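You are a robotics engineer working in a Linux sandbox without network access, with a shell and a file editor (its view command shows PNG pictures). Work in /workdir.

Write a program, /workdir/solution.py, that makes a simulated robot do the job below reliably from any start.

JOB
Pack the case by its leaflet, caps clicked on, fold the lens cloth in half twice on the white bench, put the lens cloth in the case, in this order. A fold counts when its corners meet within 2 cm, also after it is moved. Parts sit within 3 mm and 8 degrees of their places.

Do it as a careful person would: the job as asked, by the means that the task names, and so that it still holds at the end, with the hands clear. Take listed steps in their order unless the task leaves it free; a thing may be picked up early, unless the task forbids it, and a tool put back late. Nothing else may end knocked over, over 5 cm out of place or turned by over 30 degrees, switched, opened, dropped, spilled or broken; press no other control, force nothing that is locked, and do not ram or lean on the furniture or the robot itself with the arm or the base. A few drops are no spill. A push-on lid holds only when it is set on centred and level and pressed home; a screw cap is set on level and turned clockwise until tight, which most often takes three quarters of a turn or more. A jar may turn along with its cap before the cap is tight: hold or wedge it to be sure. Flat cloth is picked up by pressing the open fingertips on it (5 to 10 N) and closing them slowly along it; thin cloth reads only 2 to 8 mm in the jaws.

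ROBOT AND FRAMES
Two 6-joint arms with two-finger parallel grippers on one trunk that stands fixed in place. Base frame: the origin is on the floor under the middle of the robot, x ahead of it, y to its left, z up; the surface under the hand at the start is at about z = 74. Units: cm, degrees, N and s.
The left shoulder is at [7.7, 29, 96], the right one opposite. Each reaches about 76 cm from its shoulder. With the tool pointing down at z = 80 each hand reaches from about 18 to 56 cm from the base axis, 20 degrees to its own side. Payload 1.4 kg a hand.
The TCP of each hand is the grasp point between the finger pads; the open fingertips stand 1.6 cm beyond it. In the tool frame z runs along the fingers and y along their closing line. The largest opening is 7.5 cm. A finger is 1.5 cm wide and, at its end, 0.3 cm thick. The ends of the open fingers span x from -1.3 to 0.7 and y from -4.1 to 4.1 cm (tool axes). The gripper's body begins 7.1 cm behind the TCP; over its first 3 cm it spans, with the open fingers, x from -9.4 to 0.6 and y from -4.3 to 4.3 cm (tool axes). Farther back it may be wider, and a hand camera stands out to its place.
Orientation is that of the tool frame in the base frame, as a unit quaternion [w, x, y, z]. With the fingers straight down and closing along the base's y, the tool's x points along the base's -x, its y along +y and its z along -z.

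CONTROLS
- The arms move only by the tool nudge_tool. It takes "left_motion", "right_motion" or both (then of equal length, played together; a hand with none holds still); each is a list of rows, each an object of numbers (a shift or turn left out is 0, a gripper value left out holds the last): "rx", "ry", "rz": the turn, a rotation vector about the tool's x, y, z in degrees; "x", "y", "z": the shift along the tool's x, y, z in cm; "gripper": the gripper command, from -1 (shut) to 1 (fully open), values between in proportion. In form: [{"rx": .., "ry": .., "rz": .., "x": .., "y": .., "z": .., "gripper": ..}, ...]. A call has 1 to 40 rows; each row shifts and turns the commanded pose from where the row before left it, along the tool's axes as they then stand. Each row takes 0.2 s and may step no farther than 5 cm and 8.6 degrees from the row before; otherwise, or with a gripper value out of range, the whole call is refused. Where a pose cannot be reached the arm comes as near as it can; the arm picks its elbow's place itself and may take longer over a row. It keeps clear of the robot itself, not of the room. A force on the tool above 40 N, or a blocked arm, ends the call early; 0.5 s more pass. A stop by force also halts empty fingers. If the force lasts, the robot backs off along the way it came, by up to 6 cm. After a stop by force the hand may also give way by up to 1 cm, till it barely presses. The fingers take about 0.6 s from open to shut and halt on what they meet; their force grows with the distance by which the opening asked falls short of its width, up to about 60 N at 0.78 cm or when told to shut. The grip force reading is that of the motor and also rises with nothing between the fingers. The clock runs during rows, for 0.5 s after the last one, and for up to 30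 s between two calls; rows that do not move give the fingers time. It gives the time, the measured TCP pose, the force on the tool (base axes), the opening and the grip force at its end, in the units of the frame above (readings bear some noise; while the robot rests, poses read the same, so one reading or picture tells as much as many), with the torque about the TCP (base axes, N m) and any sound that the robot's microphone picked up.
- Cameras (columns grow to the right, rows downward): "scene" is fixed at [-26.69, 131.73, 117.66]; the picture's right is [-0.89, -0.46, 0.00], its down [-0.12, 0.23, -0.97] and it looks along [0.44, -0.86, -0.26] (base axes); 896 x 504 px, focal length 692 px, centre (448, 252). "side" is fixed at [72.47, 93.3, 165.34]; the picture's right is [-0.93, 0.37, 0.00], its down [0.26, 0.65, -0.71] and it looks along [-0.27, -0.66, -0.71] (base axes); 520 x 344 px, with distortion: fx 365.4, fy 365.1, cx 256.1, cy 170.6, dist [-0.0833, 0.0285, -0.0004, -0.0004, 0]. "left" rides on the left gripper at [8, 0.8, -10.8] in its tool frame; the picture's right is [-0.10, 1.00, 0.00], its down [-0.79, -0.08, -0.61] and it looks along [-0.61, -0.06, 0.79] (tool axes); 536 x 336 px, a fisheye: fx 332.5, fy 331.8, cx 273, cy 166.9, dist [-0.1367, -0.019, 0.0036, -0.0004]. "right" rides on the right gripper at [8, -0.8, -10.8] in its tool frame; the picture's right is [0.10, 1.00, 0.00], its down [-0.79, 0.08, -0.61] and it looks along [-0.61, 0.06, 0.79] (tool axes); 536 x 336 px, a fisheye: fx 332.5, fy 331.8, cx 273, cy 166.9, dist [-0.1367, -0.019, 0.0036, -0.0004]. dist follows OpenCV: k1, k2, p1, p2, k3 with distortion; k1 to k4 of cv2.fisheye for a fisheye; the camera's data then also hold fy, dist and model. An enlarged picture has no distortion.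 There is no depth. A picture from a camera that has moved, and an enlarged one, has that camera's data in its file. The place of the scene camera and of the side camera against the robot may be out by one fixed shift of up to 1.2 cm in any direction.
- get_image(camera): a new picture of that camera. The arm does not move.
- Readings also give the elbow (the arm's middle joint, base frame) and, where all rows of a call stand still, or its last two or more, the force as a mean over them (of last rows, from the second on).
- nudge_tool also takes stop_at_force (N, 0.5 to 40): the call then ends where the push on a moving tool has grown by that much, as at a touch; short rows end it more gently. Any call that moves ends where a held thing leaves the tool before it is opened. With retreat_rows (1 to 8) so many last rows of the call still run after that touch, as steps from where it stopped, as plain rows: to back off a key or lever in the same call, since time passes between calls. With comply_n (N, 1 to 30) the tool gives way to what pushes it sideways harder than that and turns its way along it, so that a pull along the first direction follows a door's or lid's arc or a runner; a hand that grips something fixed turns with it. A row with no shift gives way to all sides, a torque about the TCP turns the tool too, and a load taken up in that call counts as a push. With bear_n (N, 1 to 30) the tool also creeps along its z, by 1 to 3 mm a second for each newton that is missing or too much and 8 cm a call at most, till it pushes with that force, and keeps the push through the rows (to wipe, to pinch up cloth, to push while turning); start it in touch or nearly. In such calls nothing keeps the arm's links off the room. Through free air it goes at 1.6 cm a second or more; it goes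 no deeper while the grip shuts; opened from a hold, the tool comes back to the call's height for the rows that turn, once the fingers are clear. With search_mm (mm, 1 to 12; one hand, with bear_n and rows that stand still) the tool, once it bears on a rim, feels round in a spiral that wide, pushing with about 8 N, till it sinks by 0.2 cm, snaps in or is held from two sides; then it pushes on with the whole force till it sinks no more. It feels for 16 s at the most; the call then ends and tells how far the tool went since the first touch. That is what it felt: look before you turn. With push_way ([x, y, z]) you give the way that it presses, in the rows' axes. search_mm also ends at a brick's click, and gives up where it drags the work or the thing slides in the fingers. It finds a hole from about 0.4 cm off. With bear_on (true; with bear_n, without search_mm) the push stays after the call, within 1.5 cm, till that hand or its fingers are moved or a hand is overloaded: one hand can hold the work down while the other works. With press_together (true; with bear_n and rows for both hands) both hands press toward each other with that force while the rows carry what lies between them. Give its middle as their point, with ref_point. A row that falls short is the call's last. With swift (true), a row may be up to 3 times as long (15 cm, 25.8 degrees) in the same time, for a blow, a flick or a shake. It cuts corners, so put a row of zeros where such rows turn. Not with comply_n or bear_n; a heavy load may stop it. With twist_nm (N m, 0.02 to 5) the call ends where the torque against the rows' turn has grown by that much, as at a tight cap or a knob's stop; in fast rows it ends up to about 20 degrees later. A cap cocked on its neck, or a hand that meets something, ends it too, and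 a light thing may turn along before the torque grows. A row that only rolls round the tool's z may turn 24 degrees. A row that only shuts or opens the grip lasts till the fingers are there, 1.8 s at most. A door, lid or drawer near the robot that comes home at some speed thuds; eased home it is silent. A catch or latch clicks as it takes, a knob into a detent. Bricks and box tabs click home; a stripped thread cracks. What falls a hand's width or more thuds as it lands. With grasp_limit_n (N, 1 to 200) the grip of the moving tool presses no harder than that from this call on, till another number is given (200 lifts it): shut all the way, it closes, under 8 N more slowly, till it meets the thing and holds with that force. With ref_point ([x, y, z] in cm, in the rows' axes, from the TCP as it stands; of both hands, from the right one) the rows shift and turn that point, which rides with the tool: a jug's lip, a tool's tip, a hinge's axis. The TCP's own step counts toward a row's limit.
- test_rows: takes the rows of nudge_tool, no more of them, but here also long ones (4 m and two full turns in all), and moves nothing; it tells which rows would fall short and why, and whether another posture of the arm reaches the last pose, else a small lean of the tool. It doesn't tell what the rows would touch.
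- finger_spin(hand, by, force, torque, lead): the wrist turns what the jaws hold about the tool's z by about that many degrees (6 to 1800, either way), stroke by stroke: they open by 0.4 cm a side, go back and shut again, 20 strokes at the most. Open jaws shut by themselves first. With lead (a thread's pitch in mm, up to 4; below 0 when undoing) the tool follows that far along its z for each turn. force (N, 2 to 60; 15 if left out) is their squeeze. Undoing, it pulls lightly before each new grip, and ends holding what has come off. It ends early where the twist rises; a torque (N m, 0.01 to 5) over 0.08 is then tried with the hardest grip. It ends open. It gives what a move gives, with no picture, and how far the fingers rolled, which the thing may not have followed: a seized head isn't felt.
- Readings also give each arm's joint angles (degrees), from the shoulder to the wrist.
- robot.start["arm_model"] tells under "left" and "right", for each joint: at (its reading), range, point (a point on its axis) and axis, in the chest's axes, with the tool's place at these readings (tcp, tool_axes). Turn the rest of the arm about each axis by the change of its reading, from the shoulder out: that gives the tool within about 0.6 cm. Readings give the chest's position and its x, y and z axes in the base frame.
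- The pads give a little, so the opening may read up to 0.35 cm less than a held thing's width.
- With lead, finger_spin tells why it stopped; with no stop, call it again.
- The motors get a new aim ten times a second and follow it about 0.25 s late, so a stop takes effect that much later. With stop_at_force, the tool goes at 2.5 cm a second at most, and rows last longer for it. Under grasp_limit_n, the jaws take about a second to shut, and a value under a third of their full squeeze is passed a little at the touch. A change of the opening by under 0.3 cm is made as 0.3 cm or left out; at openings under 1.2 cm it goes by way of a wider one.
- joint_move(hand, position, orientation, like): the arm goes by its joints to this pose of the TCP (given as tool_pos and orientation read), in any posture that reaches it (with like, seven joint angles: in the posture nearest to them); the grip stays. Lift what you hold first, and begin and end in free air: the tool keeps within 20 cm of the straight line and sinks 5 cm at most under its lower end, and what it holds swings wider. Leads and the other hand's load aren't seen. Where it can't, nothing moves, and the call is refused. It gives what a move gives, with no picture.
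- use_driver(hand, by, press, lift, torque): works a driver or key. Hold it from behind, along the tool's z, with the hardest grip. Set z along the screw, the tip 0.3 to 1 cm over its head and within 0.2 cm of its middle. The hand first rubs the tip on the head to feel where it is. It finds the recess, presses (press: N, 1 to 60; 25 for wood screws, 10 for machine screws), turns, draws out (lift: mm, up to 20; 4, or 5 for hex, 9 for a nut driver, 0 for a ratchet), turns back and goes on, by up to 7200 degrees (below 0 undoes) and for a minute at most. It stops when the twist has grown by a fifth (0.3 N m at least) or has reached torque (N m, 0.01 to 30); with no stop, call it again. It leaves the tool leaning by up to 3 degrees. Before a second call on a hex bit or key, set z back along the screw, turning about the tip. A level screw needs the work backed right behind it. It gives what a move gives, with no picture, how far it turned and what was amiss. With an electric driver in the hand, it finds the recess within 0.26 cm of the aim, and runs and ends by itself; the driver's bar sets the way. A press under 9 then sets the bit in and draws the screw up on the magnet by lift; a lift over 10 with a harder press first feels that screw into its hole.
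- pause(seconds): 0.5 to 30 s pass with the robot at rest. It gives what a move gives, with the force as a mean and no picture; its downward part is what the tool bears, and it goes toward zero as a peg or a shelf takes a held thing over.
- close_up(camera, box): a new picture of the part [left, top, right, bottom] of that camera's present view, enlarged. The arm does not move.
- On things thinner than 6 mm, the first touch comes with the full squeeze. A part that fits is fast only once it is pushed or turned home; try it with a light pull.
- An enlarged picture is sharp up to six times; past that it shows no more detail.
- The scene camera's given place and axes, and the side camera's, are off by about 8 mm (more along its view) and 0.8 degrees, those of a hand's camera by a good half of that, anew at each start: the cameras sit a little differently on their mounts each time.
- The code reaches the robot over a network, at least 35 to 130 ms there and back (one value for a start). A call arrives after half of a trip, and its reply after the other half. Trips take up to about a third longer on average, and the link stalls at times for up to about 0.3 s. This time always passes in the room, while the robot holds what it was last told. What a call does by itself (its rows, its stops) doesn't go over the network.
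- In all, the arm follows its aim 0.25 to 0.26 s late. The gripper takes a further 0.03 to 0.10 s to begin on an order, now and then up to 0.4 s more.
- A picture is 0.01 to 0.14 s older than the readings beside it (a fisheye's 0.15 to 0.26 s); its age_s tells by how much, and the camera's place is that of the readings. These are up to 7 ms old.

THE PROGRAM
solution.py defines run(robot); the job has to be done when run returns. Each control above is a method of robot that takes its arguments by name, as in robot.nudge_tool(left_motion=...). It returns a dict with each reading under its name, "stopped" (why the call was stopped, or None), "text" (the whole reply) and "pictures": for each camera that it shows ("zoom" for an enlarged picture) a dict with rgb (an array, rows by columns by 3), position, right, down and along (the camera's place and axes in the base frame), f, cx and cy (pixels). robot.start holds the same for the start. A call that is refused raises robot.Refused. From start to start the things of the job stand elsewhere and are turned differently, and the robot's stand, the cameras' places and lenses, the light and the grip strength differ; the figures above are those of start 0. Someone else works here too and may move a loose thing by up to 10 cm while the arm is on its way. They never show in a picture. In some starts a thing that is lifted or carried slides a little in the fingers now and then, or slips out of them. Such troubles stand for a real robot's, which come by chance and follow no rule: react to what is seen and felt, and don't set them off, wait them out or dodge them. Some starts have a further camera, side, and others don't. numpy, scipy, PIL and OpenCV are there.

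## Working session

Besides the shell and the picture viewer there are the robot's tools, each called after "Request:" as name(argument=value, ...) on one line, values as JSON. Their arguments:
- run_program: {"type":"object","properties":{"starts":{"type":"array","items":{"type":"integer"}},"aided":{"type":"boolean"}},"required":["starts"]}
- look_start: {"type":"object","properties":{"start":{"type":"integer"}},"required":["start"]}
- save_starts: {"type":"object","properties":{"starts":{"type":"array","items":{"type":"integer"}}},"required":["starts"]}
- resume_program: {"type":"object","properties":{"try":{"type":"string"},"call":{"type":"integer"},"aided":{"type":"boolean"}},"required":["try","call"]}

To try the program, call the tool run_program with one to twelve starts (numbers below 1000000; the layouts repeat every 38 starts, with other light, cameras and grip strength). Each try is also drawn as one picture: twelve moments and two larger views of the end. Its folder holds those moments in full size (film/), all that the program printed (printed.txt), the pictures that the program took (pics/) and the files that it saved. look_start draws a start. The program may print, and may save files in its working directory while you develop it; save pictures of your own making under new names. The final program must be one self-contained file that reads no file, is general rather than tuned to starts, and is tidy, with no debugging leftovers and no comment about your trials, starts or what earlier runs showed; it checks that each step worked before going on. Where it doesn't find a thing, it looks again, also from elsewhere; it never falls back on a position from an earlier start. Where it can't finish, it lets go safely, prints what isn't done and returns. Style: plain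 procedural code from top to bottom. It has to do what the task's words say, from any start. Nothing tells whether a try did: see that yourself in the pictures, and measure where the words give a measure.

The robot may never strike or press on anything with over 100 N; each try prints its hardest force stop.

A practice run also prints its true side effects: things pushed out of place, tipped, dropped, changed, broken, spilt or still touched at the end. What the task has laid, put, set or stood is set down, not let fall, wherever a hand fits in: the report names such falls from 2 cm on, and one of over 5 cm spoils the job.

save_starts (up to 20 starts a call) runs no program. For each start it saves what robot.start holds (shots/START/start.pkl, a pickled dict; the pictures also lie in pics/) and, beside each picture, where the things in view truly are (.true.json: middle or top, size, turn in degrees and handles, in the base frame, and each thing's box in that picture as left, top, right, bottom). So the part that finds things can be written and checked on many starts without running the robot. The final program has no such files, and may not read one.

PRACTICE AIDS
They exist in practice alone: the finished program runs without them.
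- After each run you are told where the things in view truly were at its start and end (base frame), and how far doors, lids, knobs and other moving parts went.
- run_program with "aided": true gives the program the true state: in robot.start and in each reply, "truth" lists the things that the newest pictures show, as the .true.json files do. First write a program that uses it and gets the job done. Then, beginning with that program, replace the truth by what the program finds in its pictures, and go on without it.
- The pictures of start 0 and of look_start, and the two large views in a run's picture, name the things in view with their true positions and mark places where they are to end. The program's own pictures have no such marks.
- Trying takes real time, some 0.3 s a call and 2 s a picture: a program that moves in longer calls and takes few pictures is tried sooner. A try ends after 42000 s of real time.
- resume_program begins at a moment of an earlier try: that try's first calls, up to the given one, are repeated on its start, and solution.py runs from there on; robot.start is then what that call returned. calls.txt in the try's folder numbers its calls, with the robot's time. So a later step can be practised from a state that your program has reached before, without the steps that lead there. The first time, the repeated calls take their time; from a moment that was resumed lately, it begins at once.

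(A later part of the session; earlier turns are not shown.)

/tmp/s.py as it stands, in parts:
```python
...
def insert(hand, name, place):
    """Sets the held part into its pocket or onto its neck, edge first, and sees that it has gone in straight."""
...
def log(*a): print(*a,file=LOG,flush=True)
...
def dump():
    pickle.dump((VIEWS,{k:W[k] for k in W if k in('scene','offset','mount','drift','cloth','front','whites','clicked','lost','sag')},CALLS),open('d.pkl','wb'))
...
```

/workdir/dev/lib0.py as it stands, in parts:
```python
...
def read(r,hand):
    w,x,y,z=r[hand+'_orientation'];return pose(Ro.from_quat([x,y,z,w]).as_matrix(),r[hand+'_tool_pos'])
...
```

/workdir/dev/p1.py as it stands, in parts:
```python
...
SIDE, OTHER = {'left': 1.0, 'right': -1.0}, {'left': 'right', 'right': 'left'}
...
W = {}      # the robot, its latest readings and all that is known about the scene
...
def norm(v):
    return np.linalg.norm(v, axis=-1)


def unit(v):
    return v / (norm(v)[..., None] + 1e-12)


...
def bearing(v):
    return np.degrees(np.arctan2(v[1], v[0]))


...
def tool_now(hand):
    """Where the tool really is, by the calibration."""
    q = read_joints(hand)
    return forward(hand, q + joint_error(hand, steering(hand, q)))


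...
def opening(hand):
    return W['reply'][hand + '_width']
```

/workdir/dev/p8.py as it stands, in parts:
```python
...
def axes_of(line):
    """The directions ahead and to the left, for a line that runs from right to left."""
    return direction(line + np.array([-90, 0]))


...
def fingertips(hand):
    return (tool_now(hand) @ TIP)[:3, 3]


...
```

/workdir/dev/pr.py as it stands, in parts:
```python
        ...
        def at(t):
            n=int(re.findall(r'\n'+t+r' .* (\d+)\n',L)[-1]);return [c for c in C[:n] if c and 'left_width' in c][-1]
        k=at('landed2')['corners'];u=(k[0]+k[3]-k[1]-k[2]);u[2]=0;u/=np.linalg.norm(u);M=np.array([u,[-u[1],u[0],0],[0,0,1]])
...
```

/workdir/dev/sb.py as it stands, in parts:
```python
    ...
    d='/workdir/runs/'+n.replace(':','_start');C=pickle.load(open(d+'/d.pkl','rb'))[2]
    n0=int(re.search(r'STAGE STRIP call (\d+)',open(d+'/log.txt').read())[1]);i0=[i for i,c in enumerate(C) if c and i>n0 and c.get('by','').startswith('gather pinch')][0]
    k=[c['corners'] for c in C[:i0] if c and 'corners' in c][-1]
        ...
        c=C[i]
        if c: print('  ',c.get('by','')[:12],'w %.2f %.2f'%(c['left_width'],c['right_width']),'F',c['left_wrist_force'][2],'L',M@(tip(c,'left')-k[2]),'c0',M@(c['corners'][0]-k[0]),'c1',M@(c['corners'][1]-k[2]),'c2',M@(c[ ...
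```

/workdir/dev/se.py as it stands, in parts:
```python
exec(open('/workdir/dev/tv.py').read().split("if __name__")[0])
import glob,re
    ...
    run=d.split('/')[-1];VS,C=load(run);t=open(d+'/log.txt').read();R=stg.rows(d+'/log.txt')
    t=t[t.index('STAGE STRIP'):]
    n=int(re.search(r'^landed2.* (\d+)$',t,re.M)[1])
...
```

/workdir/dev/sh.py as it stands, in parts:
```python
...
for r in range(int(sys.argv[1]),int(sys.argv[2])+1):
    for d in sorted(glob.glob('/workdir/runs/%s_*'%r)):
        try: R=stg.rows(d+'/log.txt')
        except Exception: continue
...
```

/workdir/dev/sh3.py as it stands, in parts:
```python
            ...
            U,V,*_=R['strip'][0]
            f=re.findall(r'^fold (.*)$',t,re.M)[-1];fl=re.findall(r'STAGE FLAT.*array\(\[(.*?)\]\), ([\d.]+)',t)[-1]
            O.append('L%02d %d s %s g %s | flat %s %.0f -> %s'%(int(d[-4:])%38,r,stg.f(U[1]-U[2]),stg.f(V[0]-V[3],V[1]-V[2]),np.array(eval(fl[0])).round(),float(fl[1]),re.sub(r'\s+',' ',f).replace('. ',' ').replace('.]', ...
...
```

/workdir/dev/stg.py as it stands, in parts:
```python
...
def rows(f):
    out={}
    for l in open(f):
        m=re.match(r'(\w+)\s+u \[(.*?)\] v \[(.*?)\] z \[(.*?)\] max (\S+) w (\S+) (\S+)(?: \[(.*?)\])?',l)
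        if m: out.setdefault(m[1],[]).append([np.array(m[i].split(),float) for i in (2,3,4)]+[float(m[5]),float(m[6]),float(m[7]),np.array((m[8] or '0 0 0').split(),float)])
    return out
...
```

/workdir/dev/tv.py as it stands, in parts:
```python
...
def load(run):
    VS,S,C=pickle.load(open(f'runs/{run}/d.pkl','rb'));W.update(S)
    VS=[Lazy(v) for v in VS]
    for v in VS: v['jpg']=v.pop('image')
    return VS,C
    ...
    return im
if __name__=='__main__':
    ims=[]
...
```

```bash
cd /workdir/dev; cat > f1.py <<'EOF'
exec(open('/workdir/dev/tv.py').read().split("if __name__")[0])
import glob,re
sys.path.insert(0,'/workdir/dev');import stg
O=[]
for r in sys.argv[1:]:
  for d in sorted(glob.glob('/workdir/runs/%s_*'%r)):
    run=d.split('/')[-1]
    try: VS,C=load(run);t=open(d+'/log.txt').read();R=stg.rows(d+'/log.txt');U,V,*_=R['strip'][0]
    except Exception: continue
    t=t[:t.index('STAGE STRIP')];t=t[t.rindex('STAGE FLAT'):];n0=int(re.search(r'call (\d+)',t)[1])
    K=[(i,k) for i,k in enumerate(C) if k and i>=n0]
    c=None
    for k in C[:n0+3]:
        if k and 'corners' in k: c=k['corners']
    shut=next(j for j,(i,k) in enumerate(K) if k['left_width']<1 and k['right_width']<1)
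    lnd=max(j for j,(i,k) in enumerate(K[:shut]) if k['left_width']>4.1 and k['right_width']>4.1)
    line=float(re.search(r'\]\), ([\d.]+)',t)[1]);a,l=axes_of(line)
    cs=c[:,:2];ta=unit(cs[2]+cs[3]-cs[0]-cs[1])
    o=dict(run=run,L=int(d[-4:])%38,s=U[1]-U[2],sf=U[0]-U[3],gl=V[0]-V[3],gr=V[1]-V[2],x=cs[:,0].mean(),y=cs[:,1].mean(),line=line,again='again' in t,goal=float(re.search(r'^fold \[.*?\] (\S+)',t,re.M)[1]))
    for h,idx in (('left',[0,3]),('right',[1,2])):
        m=re.search(r'aim %s (?:\[(.*?)\]|None) (?:\[(.*?)\]|None) (\S+)'%h,t);H=h[0]
        S=[np.array((m[i] or 'nan nan').split(),float) for i in (1,2)];ms=np.mean(S,0);mt=cs[idx].mean(0)
        o['vis'+H]=(ms-mt)@a;o['len'+H]=norm(S[0]-S[1])-norm(cs[idx[0]]-cs[idx[1]])
        for tag,j in (('l',lnd),('s',shut)):
            W['reply']=K[j][1];T=tool_now(h);p=fingertips(h);y=T[:3,1]*np.sign(T[:2,1]@a)
            o['a'+tag+H]=(p[:2]-ms)@a;o['t'+tag+H]=(p[:2]-mt)@a;o['i'+tag+H]=-(p[:2]-ms)@l*SIDE[h];o['z'+tag+H]=p[2]-74
            o['yaw'+tag+H]=bearing(y)-bearing(ta);o['tilt'+tag+H]=np.degrees(y[2]);o['p'+H]=np.degrees(np.arccos(-T[2,2]));o['w'+H]=opening(h)
    O.append(o)
pickle.dump(O,open('/workdir/dev/f1.pkl','wb'))
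for o in sorted(O,key=lambda o:o['gl']):
    print(o['run'][:3],'L%02d'%o['L'],'A'*o['again'],'s',stg.f(o['s']),'g',stg.f(o['gl'],o['gr']),'x%.0f'%o['x'],*['| vis %s a %s i %s y%+.0f t%+.0f p%.0f w%.2f'%(stg.f(o['vis'+H],o['len'+H]),stg.f(o['al'+H],o['as'+H]),stg.f(o['is'+H]),o['yawl'+H],o['tiltl'+H],o['p'+H],o['w'+H]) for H in 'lr'])
EOF
python3 f1.py 119 120 121 123 124 125 127
```

```text
123 L30  s +.6 g -.8 -.5 x46 | vis -.7 -.3 a -4.5 +.1 i +.7 y+2 t+9 p5 w0.14 | vis +.3 +.9 a -38.5 -.1 i +.6 y-63 t+3 p35 w0.17
123 L31  s +.7 g -.5 -.3 x53 | vis -.2 -.7 a +.3 +.2 i +.8 y-2 t-0 p15 w0.14 | vis -.0 -.0 a -.3 -.4 i +.7 y-2 t-0 p35 w0.18
123 L33  s +.4 g -.5 -.5 x47 | vis -.5 -.3 a -9.6 +.2 i +1.1 y+10 t+8 p15 w0.16 | vis +.2 +.4 a -37.9 +.0 i +.8 y-64 t+1 p35 w0.17
124 L31  s +.7 g -.5 -.1 x53 | vis -.0 -.2 a +.6 +.2 i +.9 y-1 t+0 p15 w0.14 | vis -.0 -.1 a -.0 -.2 i +.6 y-2 t+0 p35 w0.18
120 L31  s +.3 g -.4 -.4 x54 | vis -.2 -.2 a +.3 +.1 i +.7 y-2 t-0 p15 w0.15 | vis +.1 +.2 a +.1 -.1 i +.7 y-14 t+1 p35 w0.16
127 L31  s +.8 g -.4 +.0 x53 | vis -.3 -.6 a +.5 +.3 i +.8 y-1 t+0 p15 w0.15 | vis +.1 +.2 a -.3 -.4 i +.9 y-2 t-1 p35 w0.19
120 L34  s +.6 g -.3 -.1 x51 | vis -.6 -.4 a +.4 +.1 i +1.0 y-1 t-0 p15 w0.15 | vis +.5 -.3 a -.3 -.1 i +.9 y-1 t-0 p35 w0.18
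125 L26  s +.6 g -.3 -.1 x45 | vis -.3 +.0 a -8.9 +.2 i +.9 y+8 t+9 p15 w0.15 | vis -.6 +.2 a -28.1 -.3 i +.7 y-52 t+1 p25 w0.21
120 L11  s +.5 g -.3 -.2 x51 | vis +.7 -.4 a +.1 +.2 i +.9 y-2 t-0 p15 w0.16 | vis +.1 +.6 a +.0 -.2 i +.7 y-2 t+0 p36 w0.18
120 L07  s +.7 g -.2 -.2 x51 | vis -.1 -.6 a -26.6 +.2 i +1.0 y+33 t+10 p15 w0.14 | vis -.7 -.0 a -14.1 -.2 i +.5 y-44 t+0 p25 w0.19
123 L09  s +.6 g -.2 -.1 x46 | vis +.1 -.3 a +.4 +.4 i +1.1 y-2 t-0 p15 w0.17 | vis +.2 -.2 a +.1 -.0 i +.8 y-2 t+0 p35 w0.17
125 L22  s +.7 g -.2 +.0 x45 | vis +.0 -.7 a +.4 -.0 i +.8 y-2 t-0 p15 w0.15 | vis +.8 +.8 a -.1 -.4 i +.6 y-3 t-0 p35 w0.18
127 L07  s +.7 g -.2 +.0 x51 | vis +.1 -.6 a +.4 +.2 i +.8 y-3 t+0 p15 w0.14 | vis -.3 +.2 a -.1 -.3 i +.6 y+9 t-0 p25 w0.18
124 L07  s +.6 g -.2 -1.1 x51 | vis -.1 -.5 a +.1 +.1 i +1.1 y-2 t-1 p15 w0.15 | vis -.5 -.0 a -.1 -.5 i +.6 y+10 t-0 p25 w0.63
120 L16  s +.5 g -.1 -.1 x44 | vis -.7 -.6 a +.3 -.1 i +.8 y-2 t-1 p15 w0.16 | vis -.1 +.8 a -.1 -.2 i +1.0 y-3 t-0 p26 w0.16
120 L30  s +.5 g -.1 -.2 x46 | vis -.7 -.7 a -4.6 +.0 i +1.0 y+2 t+9 p5 w0.14 | vis +.2 +.6 a -38.5 -.3 i +.7 y-63 t+4 p35 w0.18
121 L31  s +.7 g -.1 -.1 x54 | vis -.0 -.1 a +.4 +.4 i +.9 y-2 t-1 p15 w0.14 | vis +.2 +.0 a +.2 -.0 i +.7 y-15 t+0 p41 w0.16
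121 L33  s +.4 g -.1 -.3 x46 | vis -.5 -.1 a +.5 +.4 i +.8 y-2 t-0 p15 w0.16 | vis +.1 +.1 a -.0 -.1 i +.9 y-3 t+0 p36 w0.18
124 L30  s +.3 g -.1 -.4 x46 | vis -.8 -.5 a +.2 +.1 i +.9 y-2 t-1 p5 w0.14 | vis +.3 +.4 a -.2 -.0 i +.3 y-13 t-0 p41 w0.17
119 L22 A s -.3 g -.1 -1.2 x45 | vis +.3 -.8 a +.2 +.0 i +.9 y-3 t-0 p15 w0.14 | vis +.7 +.4 a -.0 -.5 i +1.1 y-15 t+1 p26 w0.00
119 L18  s +.3 g +.0 -.4 x48 | vis -.8 -.2 a +.3 +.1 i +1.0 y-1 t-0 p15 w0.15 | vis -.4 -.3 a -.2 -.1 i +.4 y-14 t-0 p25 w0.19
119 L31 A s -.1 g +.0 -.3 x54 | vis -.0 -.4 a +.7 +.3 i +1.0 y-3 t+0 p15 w0.16 | vis +.2 +.4 a -.1 -.3 i +1.2 y-15 t+1 p26 w0.00
119 L32  s +.2 g +.0 -.2 x49 | vis -.8 -.2 a +.4 +.1 i +.6 y-2 t-0 p15 w0.15 | vis -.2 +.1 a -.5 -.3 i +1.0 y-15 t-1 p41 w0.22
119 L33  s +.3 g +.0 -.2 x47 | vis -.5 -.1 a +.3 +.3 i +.8 y-2 t-0 p15 w0.16 | vis +.1 +.3 a -.1 -.2 i +.8 y-26 t+0 p25 w0.18
121 L26  s +.5 g +.0 -.0 x45 | vis -.4 +.1 a +.4 +.2 i +.8 y-3 t+0 p15 w0.16 | vis -.2 +.3 a -.3 -.3 i +.7 y-3 t-0 p25 w0.20
123 L22  s +.5 g +.0 -.2 x45 | vis +.2 -.3 a +.0 -.1 i +.9 y-3 t-0 p15 w0.16 | vis +.5 +.6 a +.1 -.3 i +.6 y-3 t-0 p35 w0.19
123 L26  s +.6 g +.0 +.0 x45 | vis -.3 +.1 a +.1 +.2 i +.9 y-2 t-1 p15 w0.16 | vis -.4 +.1 a +.0 -.2 i +.6 y-3 t-0 p25 w0.20
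124 L09  s +.4 g +.0 -.2 x45 | vis -.1 -.3 a -13.4 +.1 i +1.0 y+20 t+8 p15 w0.15 | vis +.2 -.2 a -25.8 -.3 i +.8 y-50 t+1 p35 w0.17
124 L11  s +.5 g +.0 +.0 x51 | vis -.4 -.6 a +.3 -.1 i +.7 y-2 t+0 p15 w0.16 | vis -.1 +.3 a -.1 -.5 i +.8 y-2 t+0 p35 w0.19
124 L26  s +.5 g +.0 +.0 x45 | vis -.3 +.1 a +.4 +.2 i +1.0 y-3 t+0 p15 w0.16 | vis -.4 +.2 a -.2 -.3 i +.5 y-3 t-0 p25 w0.16
125 L09  s +.4 g +.0 -.1 x46 | vis -.2 -.4 a -14.0 +.3 i +.9 y+20 t+9 p15 w0.14 | vis +.0 -.1 a -26.9 -.2 i +.6 y-49 t+1 p35 w0.17
127 L22  s +.5 g +.0 +.0 x45 | vis +.5 -.4 a +.3 +.1 i +.9 y-2 t-1 p15 w0.16 | vis +.7 +.6 a +.1 -.2 i +.7 y-3 t+0 p35 w0.18
124 L22  s +.5 g +.1 -.1 x45 | vis +.3 -.7 a +.3 -.1 i +.7 y-3 t-0 p15 w0.16 | vis +.5 +.3 a -.2 -.5 i +1.0 y-4 t-0 p35 w0.19
125 L11  s +.5 g +.1 -.1 x51 | vis -.3 -.5 a +.5 +.1 i +.9 y-2 t+0 p15 w0.15 | vis -.1 +.7 a +.0 -.2 i +.8 y-2 t+0 p35 w0.22
127 L31  s +.4 g +.1 -.1 x52 | vis -.4 -.7 a +.4 +.4 i +.8 y-3 t+0 p15 w0.15 | vis +.1 +.0 a -.2 -.4 i +1.0 y-3 t+0 p35 w0.19
127 L31  s +.5 g +.1 -.1 x52 | vis +.4 -1.1 a +.4 +.2 i +.7 y-2 t+0 p15 w0.17 | vis +.0 +.4 a +.2 -.1 i +.6 y-2 t+0 p41 w0.17
127 L22  s +.6 g +.1 +.1 x45 | vis +.4 -.5 a +.3 -.1 i +.9 y-2 t-0 p15 w0.15 | vis +.9 +.5 a -.0 -.2 i +.9 y-2 t+0 p36 w0.17
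127 L07  s +.7 g +.1 +.4 x51 | vis -.6 -.6 a +.3 -.0 i +1.1 y-3 t+0 p15 w0.16 | vis -.7 +.0 a -.5 -.7 i +.6 y+9 t-1 p26 w0.18
121 L30  s +.2 g +.2 -.5 x46 | vis -.6 -.4 a +.3 +.2 i +.8 y-1 t-1 p5 w0.14 | vis +.2 +.6 a -.1 -.1 i -.1 y-14 t-0 p41 w0.17
119 L27  s +.2 g +.2 -.6 x44 | vis -.8 +.1 a +.6 +.1 i +1.0 y-1 t+0 p15 w0.14 | vis -.4 +.4 a -.3 -.2 i +.7 y-13 t-0 p40 w0.17
120 L26  s +.5 g +.2 +.0 x45 | vis -.2 +.2 a +.3 +.2 i +.8 y-3 t-0 p15 w0.16 | vis -.0 +.1 a -.0 -.3 i +.8 y-3 t+0 p25 w0.19
121 L07  s +.3 g +.2 -.3 x51 | vis -.0 -.6 a +.5 +.2 i +.9 y-1 t-0 p15 w0.16 | vis -.3 -.0 a +.0 -.2 i +.5 y-1 t-0 p25 w0.16
121 L11  s +.5 g +.2 -.2 x51 | vis -.5 -.6 a +.5 +.1 i +.8 y-2 t+0 p15 w0.16 | vis -.1 +.4 a -.2 -.5 i +1.0 y-2 t+0 p35 w0.19
121 L22  s +.6 g +.2 -.2 x45 | vis +.4 -.9 a +.3 -.1 i +.9 y-2 t-0 p15 w0.16 | vis +.8 +.5 a -.4 -.5 i +.8 y-2 t-1 p35 w0.19
123 L07  s +.6 g +.2 +.0 x51 | vis -.2 -.6 a +.2 -.2 i +1.0 y-3 t-0 p15 w0.16 | vis -.6 -.0 a -.1 -.4 i +.6 y+9 t-0 p25 w0.22
124 L16  s +.4 g +.2 -.2 x44 | vis -.8 -.8 a +.2 -.1 i +1.0 y-2 t-0 p15 w0.22 | vis +.1 +.8 a -.2 -.3 i +.4 y-2 t-0 p25 w0.18
125 L30  s +.2 g +.2 -.3 x46 | vis -.8 -.3 a -4.7 +.0 i +.7 y+2 t+10 p5 w0.17 | vis -.0 +.2 a -37.6 -.1 i +.9 y-62 t+3 p36 w0.17
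125 L33  s +.2 g +.2 -.1 x48 | vis -.3 -.4 a +.4 +.3 i +.9 y-2 t-0 p15 w0.16 | vis +.2 +.5 a -.3 -.1 i +.9 y-14 t-0 p35 w0.16
127 L07  s +.6 g +.2 -.8 x51 | vis +.2 -.4 a +.5 +.2 i +1.1 y-2 t+0 p15 w0.15 | vis +.0 +.4 a -.0 -.4 i +.6 y+10 t-0 p25 w0.20
120 L04  s +.5 g +.3 -.3 x47 | vis -1.0 -.5 a +.2 +.1 i +1.1 y-2 t-0 p15 w0.16 | vis -.4 +.4 a -.1 -.3 i +1.0 y-2 t+0 p36 w0.20
124 L33  s +.2 g +.3 -.3 x48 | vis -.5 -.3 a -10.2 +.4 i +.8 y+9 t+8 p15 w0.17 | vis +.0 +.1 a -37.4 -.1 i +.8 y-64 t+1 p36 w0.17
120 L09  s +.2 g +.3 -.1 x46 | vis +.0 -.3 a -14.0 -.0 i +.9 y+21 t+8 p15 w0.14 | vis +.1 +.1 a -25.3 -.0 i +1.0 y-49 t+2 p25 w0.18
120 L33  s +.3 g +.3 -.1 x48 | vis -.3 -.2 a +.5 +.0 i +1.2 y-2 t-0 p15 w0.15 | vis +.3 +.6 a -.1 -.4 i +.8 y-3 t+0 p36 w0.17
121 L04  s +.5 g +.3 +.1 x47 | vis -.8 -.6 a -17.7 +.1 i +.8 y+24 t+9 p15 w0.15 | vis -.3 +.2 a -17.1 -.1 i +.8 y-35 t+4 p35 w0.22
123 L04  s +.4 g +.3 +.1 x47 | vis -1.0 -.6 a +.0 -.0 i +.9 y-2 t-0 p15 w0.15 | vis -.3 +.2 a -.2 -.2 i +.8 y-2 t-0 p35 w0.18
123 L11  s +.4 g +.3 -.2 x51 | vis -.6 -.6 a +.3 -.0 i +.7 y-2 t+0 p15 w0.16 | vis -.1 +.2 a -.1 -.4 i +1.0 y-2 t+0 p36 w0.22
125 L04  s +.4 g +.3 -.1 x47 | vis -.9 -.5 a -17.7 -.2 i +1.0 y+24 t+9 p15 w0.14 | vis -.4 +.3 a -16.5 -.2 i +1.0 y-35 t+3 p36 w0.18
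125 L16  s +.4 g +.3 -.2 x44 | vis -1.0 -.5 a +.3 -.0 i +1.0 y-3 t-0 p15 w0.20 | vis +.3 +.7 a -.0 -.1 i +.8 y-3 t+0 p25 w0.18
127 L22  s +.4 g +.3 -.1 x45 | vis +.8 -.6 a +.3 -.1 i +.8 y-3 t-0 p15 w0.14 | vis +.8 +.4 a -.1 -.0 i +.9 y-4 t-0 p36 w0.18
119 L26  s +.4 g +.4 -.1 x45 | vis -.5 -.0 a +.2 +.3 i +1.0 y-4 t-1 p15 w0.22 | vis -.4 +.1 a -.3 -.4 i +.7 y-3 t-0 p25 w0.18
120 L22  s +.3 g +.4 -.1 x45 | vis +.2 -.8 a +.3 +.1 i +.9 y-3 t-0 p15 w0.17 | vis +.2 +.4 a -.1 -.4 i +.5 y-4 t+0 p35 w0.17
119 L30  s +.4 g +.5 -.5 x45 | vis -.7 -.3 a +.3 +.0 i +.9 y-0 t-1 p5 w0.16 | vis +.1 +.3 a -.1 -.4 i +.5 y-13 t+0 p25 w0.18
121 L16  s +.3 g +.5 +.1 x44 | vis -1.0 -.6 a +.3 +.2 i +.9 y-3 t-0 p15 w0.13 | vis +.1 +.7 a -.0 -.3 i +.9 y-3 t+0 p25 w0.18
123 L16  s +.2 g +.5 -.1 x44 | vis -.8 -.7 a +.1 -.2 i +.9 y-2 t-0 p15 w0.13 | vis +.1 +.7 a -.1 -.4 i +.7 y-3 t-0 p25 w0.18
123 L28  s +.4 g +.5 -.2 x37 | vis -.4 -.3 a -1.3 +.1 i +.9 y+8 t+11 p15 w0.15 | vis +.1 +.2 a -18.5 -.0 i +.7 y-46 t+5 p25 w0.18
124 L04  s +.3 g +.5 +.1 x47 | vis -1.0 -.6 a +.3 +.0 i +1.1 y-3 t-0 p15 w0.15 | vis -.2 +.0 a -.2 -.3 i +.9 y-3 t+0 p36 w0.18
125 L28  s +.4 g +.5 -.0 x37 | vis -.7 -.1 a +.0 +.1 i +.7 y-2 t-1 p16 w0.16 | vis +.2 +.1 a -.1 -.1 i +.8 y-2 t+0 p25 w0.20
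127 L07  s +.6 g +.5 +.1 x51 | vis -.3 -.5 a +.3 -.0 i +1.0 y-3 t-0 p15 w0.14 | vis -.5 +.2 a -.2 -.5 i +.6 y+9 t-0 p25 w0.17
121 L28  s +.3 g +.6 -.0 x37 | vis -.5 -.1 a +.4 +.1 i +.9 y-3 t-0 p15 w0.15 | vis -.0 +.3 a -.3 -.3 i +.9 y-3 t-0 p25 w0.18
125 L37  s +.3 g +.6 -.0 x42 | vis -1.2 -.7 a -16.5 -.1 i +1.0 y+32 t+9 p15 w0.20 | vis -.3 +.2 a +.4 -.3 i +.6 y-22 t+4 p25 w0.18
127 L22  s +.6 g +.6 -1.4 x45 | vis +.5 -.8 a +.4 +.1 i +1.0 y-3 t-0 p15 w0.14 | vis +.9 +.5 a +.2 -.4 i +1.6 y-3 t+1 p36 w0.17
120 L28  s +.2 g +.7 -.1 x37 | vis -.5 -.3 a +.2 -.1 i +.8 y-2 t-0 p15 w0.15 | vis +.1 +.2 a -.2 -.2 i +.6 y-3 t-1 p25 w0.21
125 L07  s +.7 g +.7 -.3 x51 | vis +.1 -.6 a -.0 +.1 i +.8 y-3 t-1 p15 w0.15 | vis -.5 +.0 a +.1 -.5 i +.4 y+8 t+0 p26 w0.15
119 L21  s +.2 g +.8 +.0 x44 | vis -1.1 -.4 a +.4 -.1 i +.9 y-1 t-0 p15 w0.14 | vis -.0 +.9 a -.1 -.2 i +.6 y-1 t+0 p36 w0.17
119 L28  s +.1 g +.8 +.2 x37 | vis -.7 -.3 a +.2 +.3 i +1.0 y-2 t-1 p15 w0.15 | vis +.0 +.1 a -.1 -.3 i +.9 y-3 t+0 p25 w0.17
121 L09  s +.4 g +.8 +.2 x45 | vis +.0 -.5 a +.4 +.0 i +.9 y-3 t-0 p15 w0.15 | vis +.2 +.0 a -.1 -.3 i +.9 y-3 t+0 p35 w0.19
121 L37  s +.2 g +.8 -.2 x42 | vis -1.2 -.6 a +.0 -.1 i +1.2 y-2 t-1 p15 w0.16 | vis -.5 +.3 a -.1 -.2 i +.7 y-3 t-0 p26 w0.18
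124 L37  s -.2 g +.8 -.2 x42 | vis -1.1 -.7 a -16.4 +.1 i +.9 y+33 t+9 p15 w0.16 | vis -.3 +.2 a +1.0 -.2 i +.8 y-22 t+3 p26 w0.17
124 L28  s +.1 g +.9 -.2 x37 | vis -.6 -.1 a -1.2 -.1 i +1.0 y+8 t+11 p15 w0.15 | vis +.0 +.4 a -18.6 -.1 i +.5 y-46 t+4 p25 w0.18
123 L37  s +.3 g +1.1 -.1 x42 | vis -1.2 -.5 a +.3 -.2 i +.8 y-2 t+0 p15 w0.49 | vis -.5 +.3 a -.4 -.2 i +.7 y-2 t-1 p26 w0.21
125 L31  s -.3 g +1.1 -.1 x55 | vis -.1 -.3 a +.5 +.4 i +1.0 y-2 t+0 p15 w0.16 | vis +.2 +.3 a -.0 -.1 i +.9 y-26 t+0 p36 w0.16
119 L16 A s -.3 g +1.9 +.3 x44 | vis -1.0 -.6 a +.4 -.1 i +.8 y-3 t-0 p15 w0.06 | vis +.0 +.8 a -.3 -.1 i +.7 y-3 t-1 p25 w0.16
127 L31  s -2.6 g +5.2 -.4 x53 | vis -.4 -.5 a +.5 +.4 i +.9 y-2 t+0 p15 w0.08 | vis +.1 -.0 a +.1 -.1 i +.9 y-14 t+1 p36 w0.17
```

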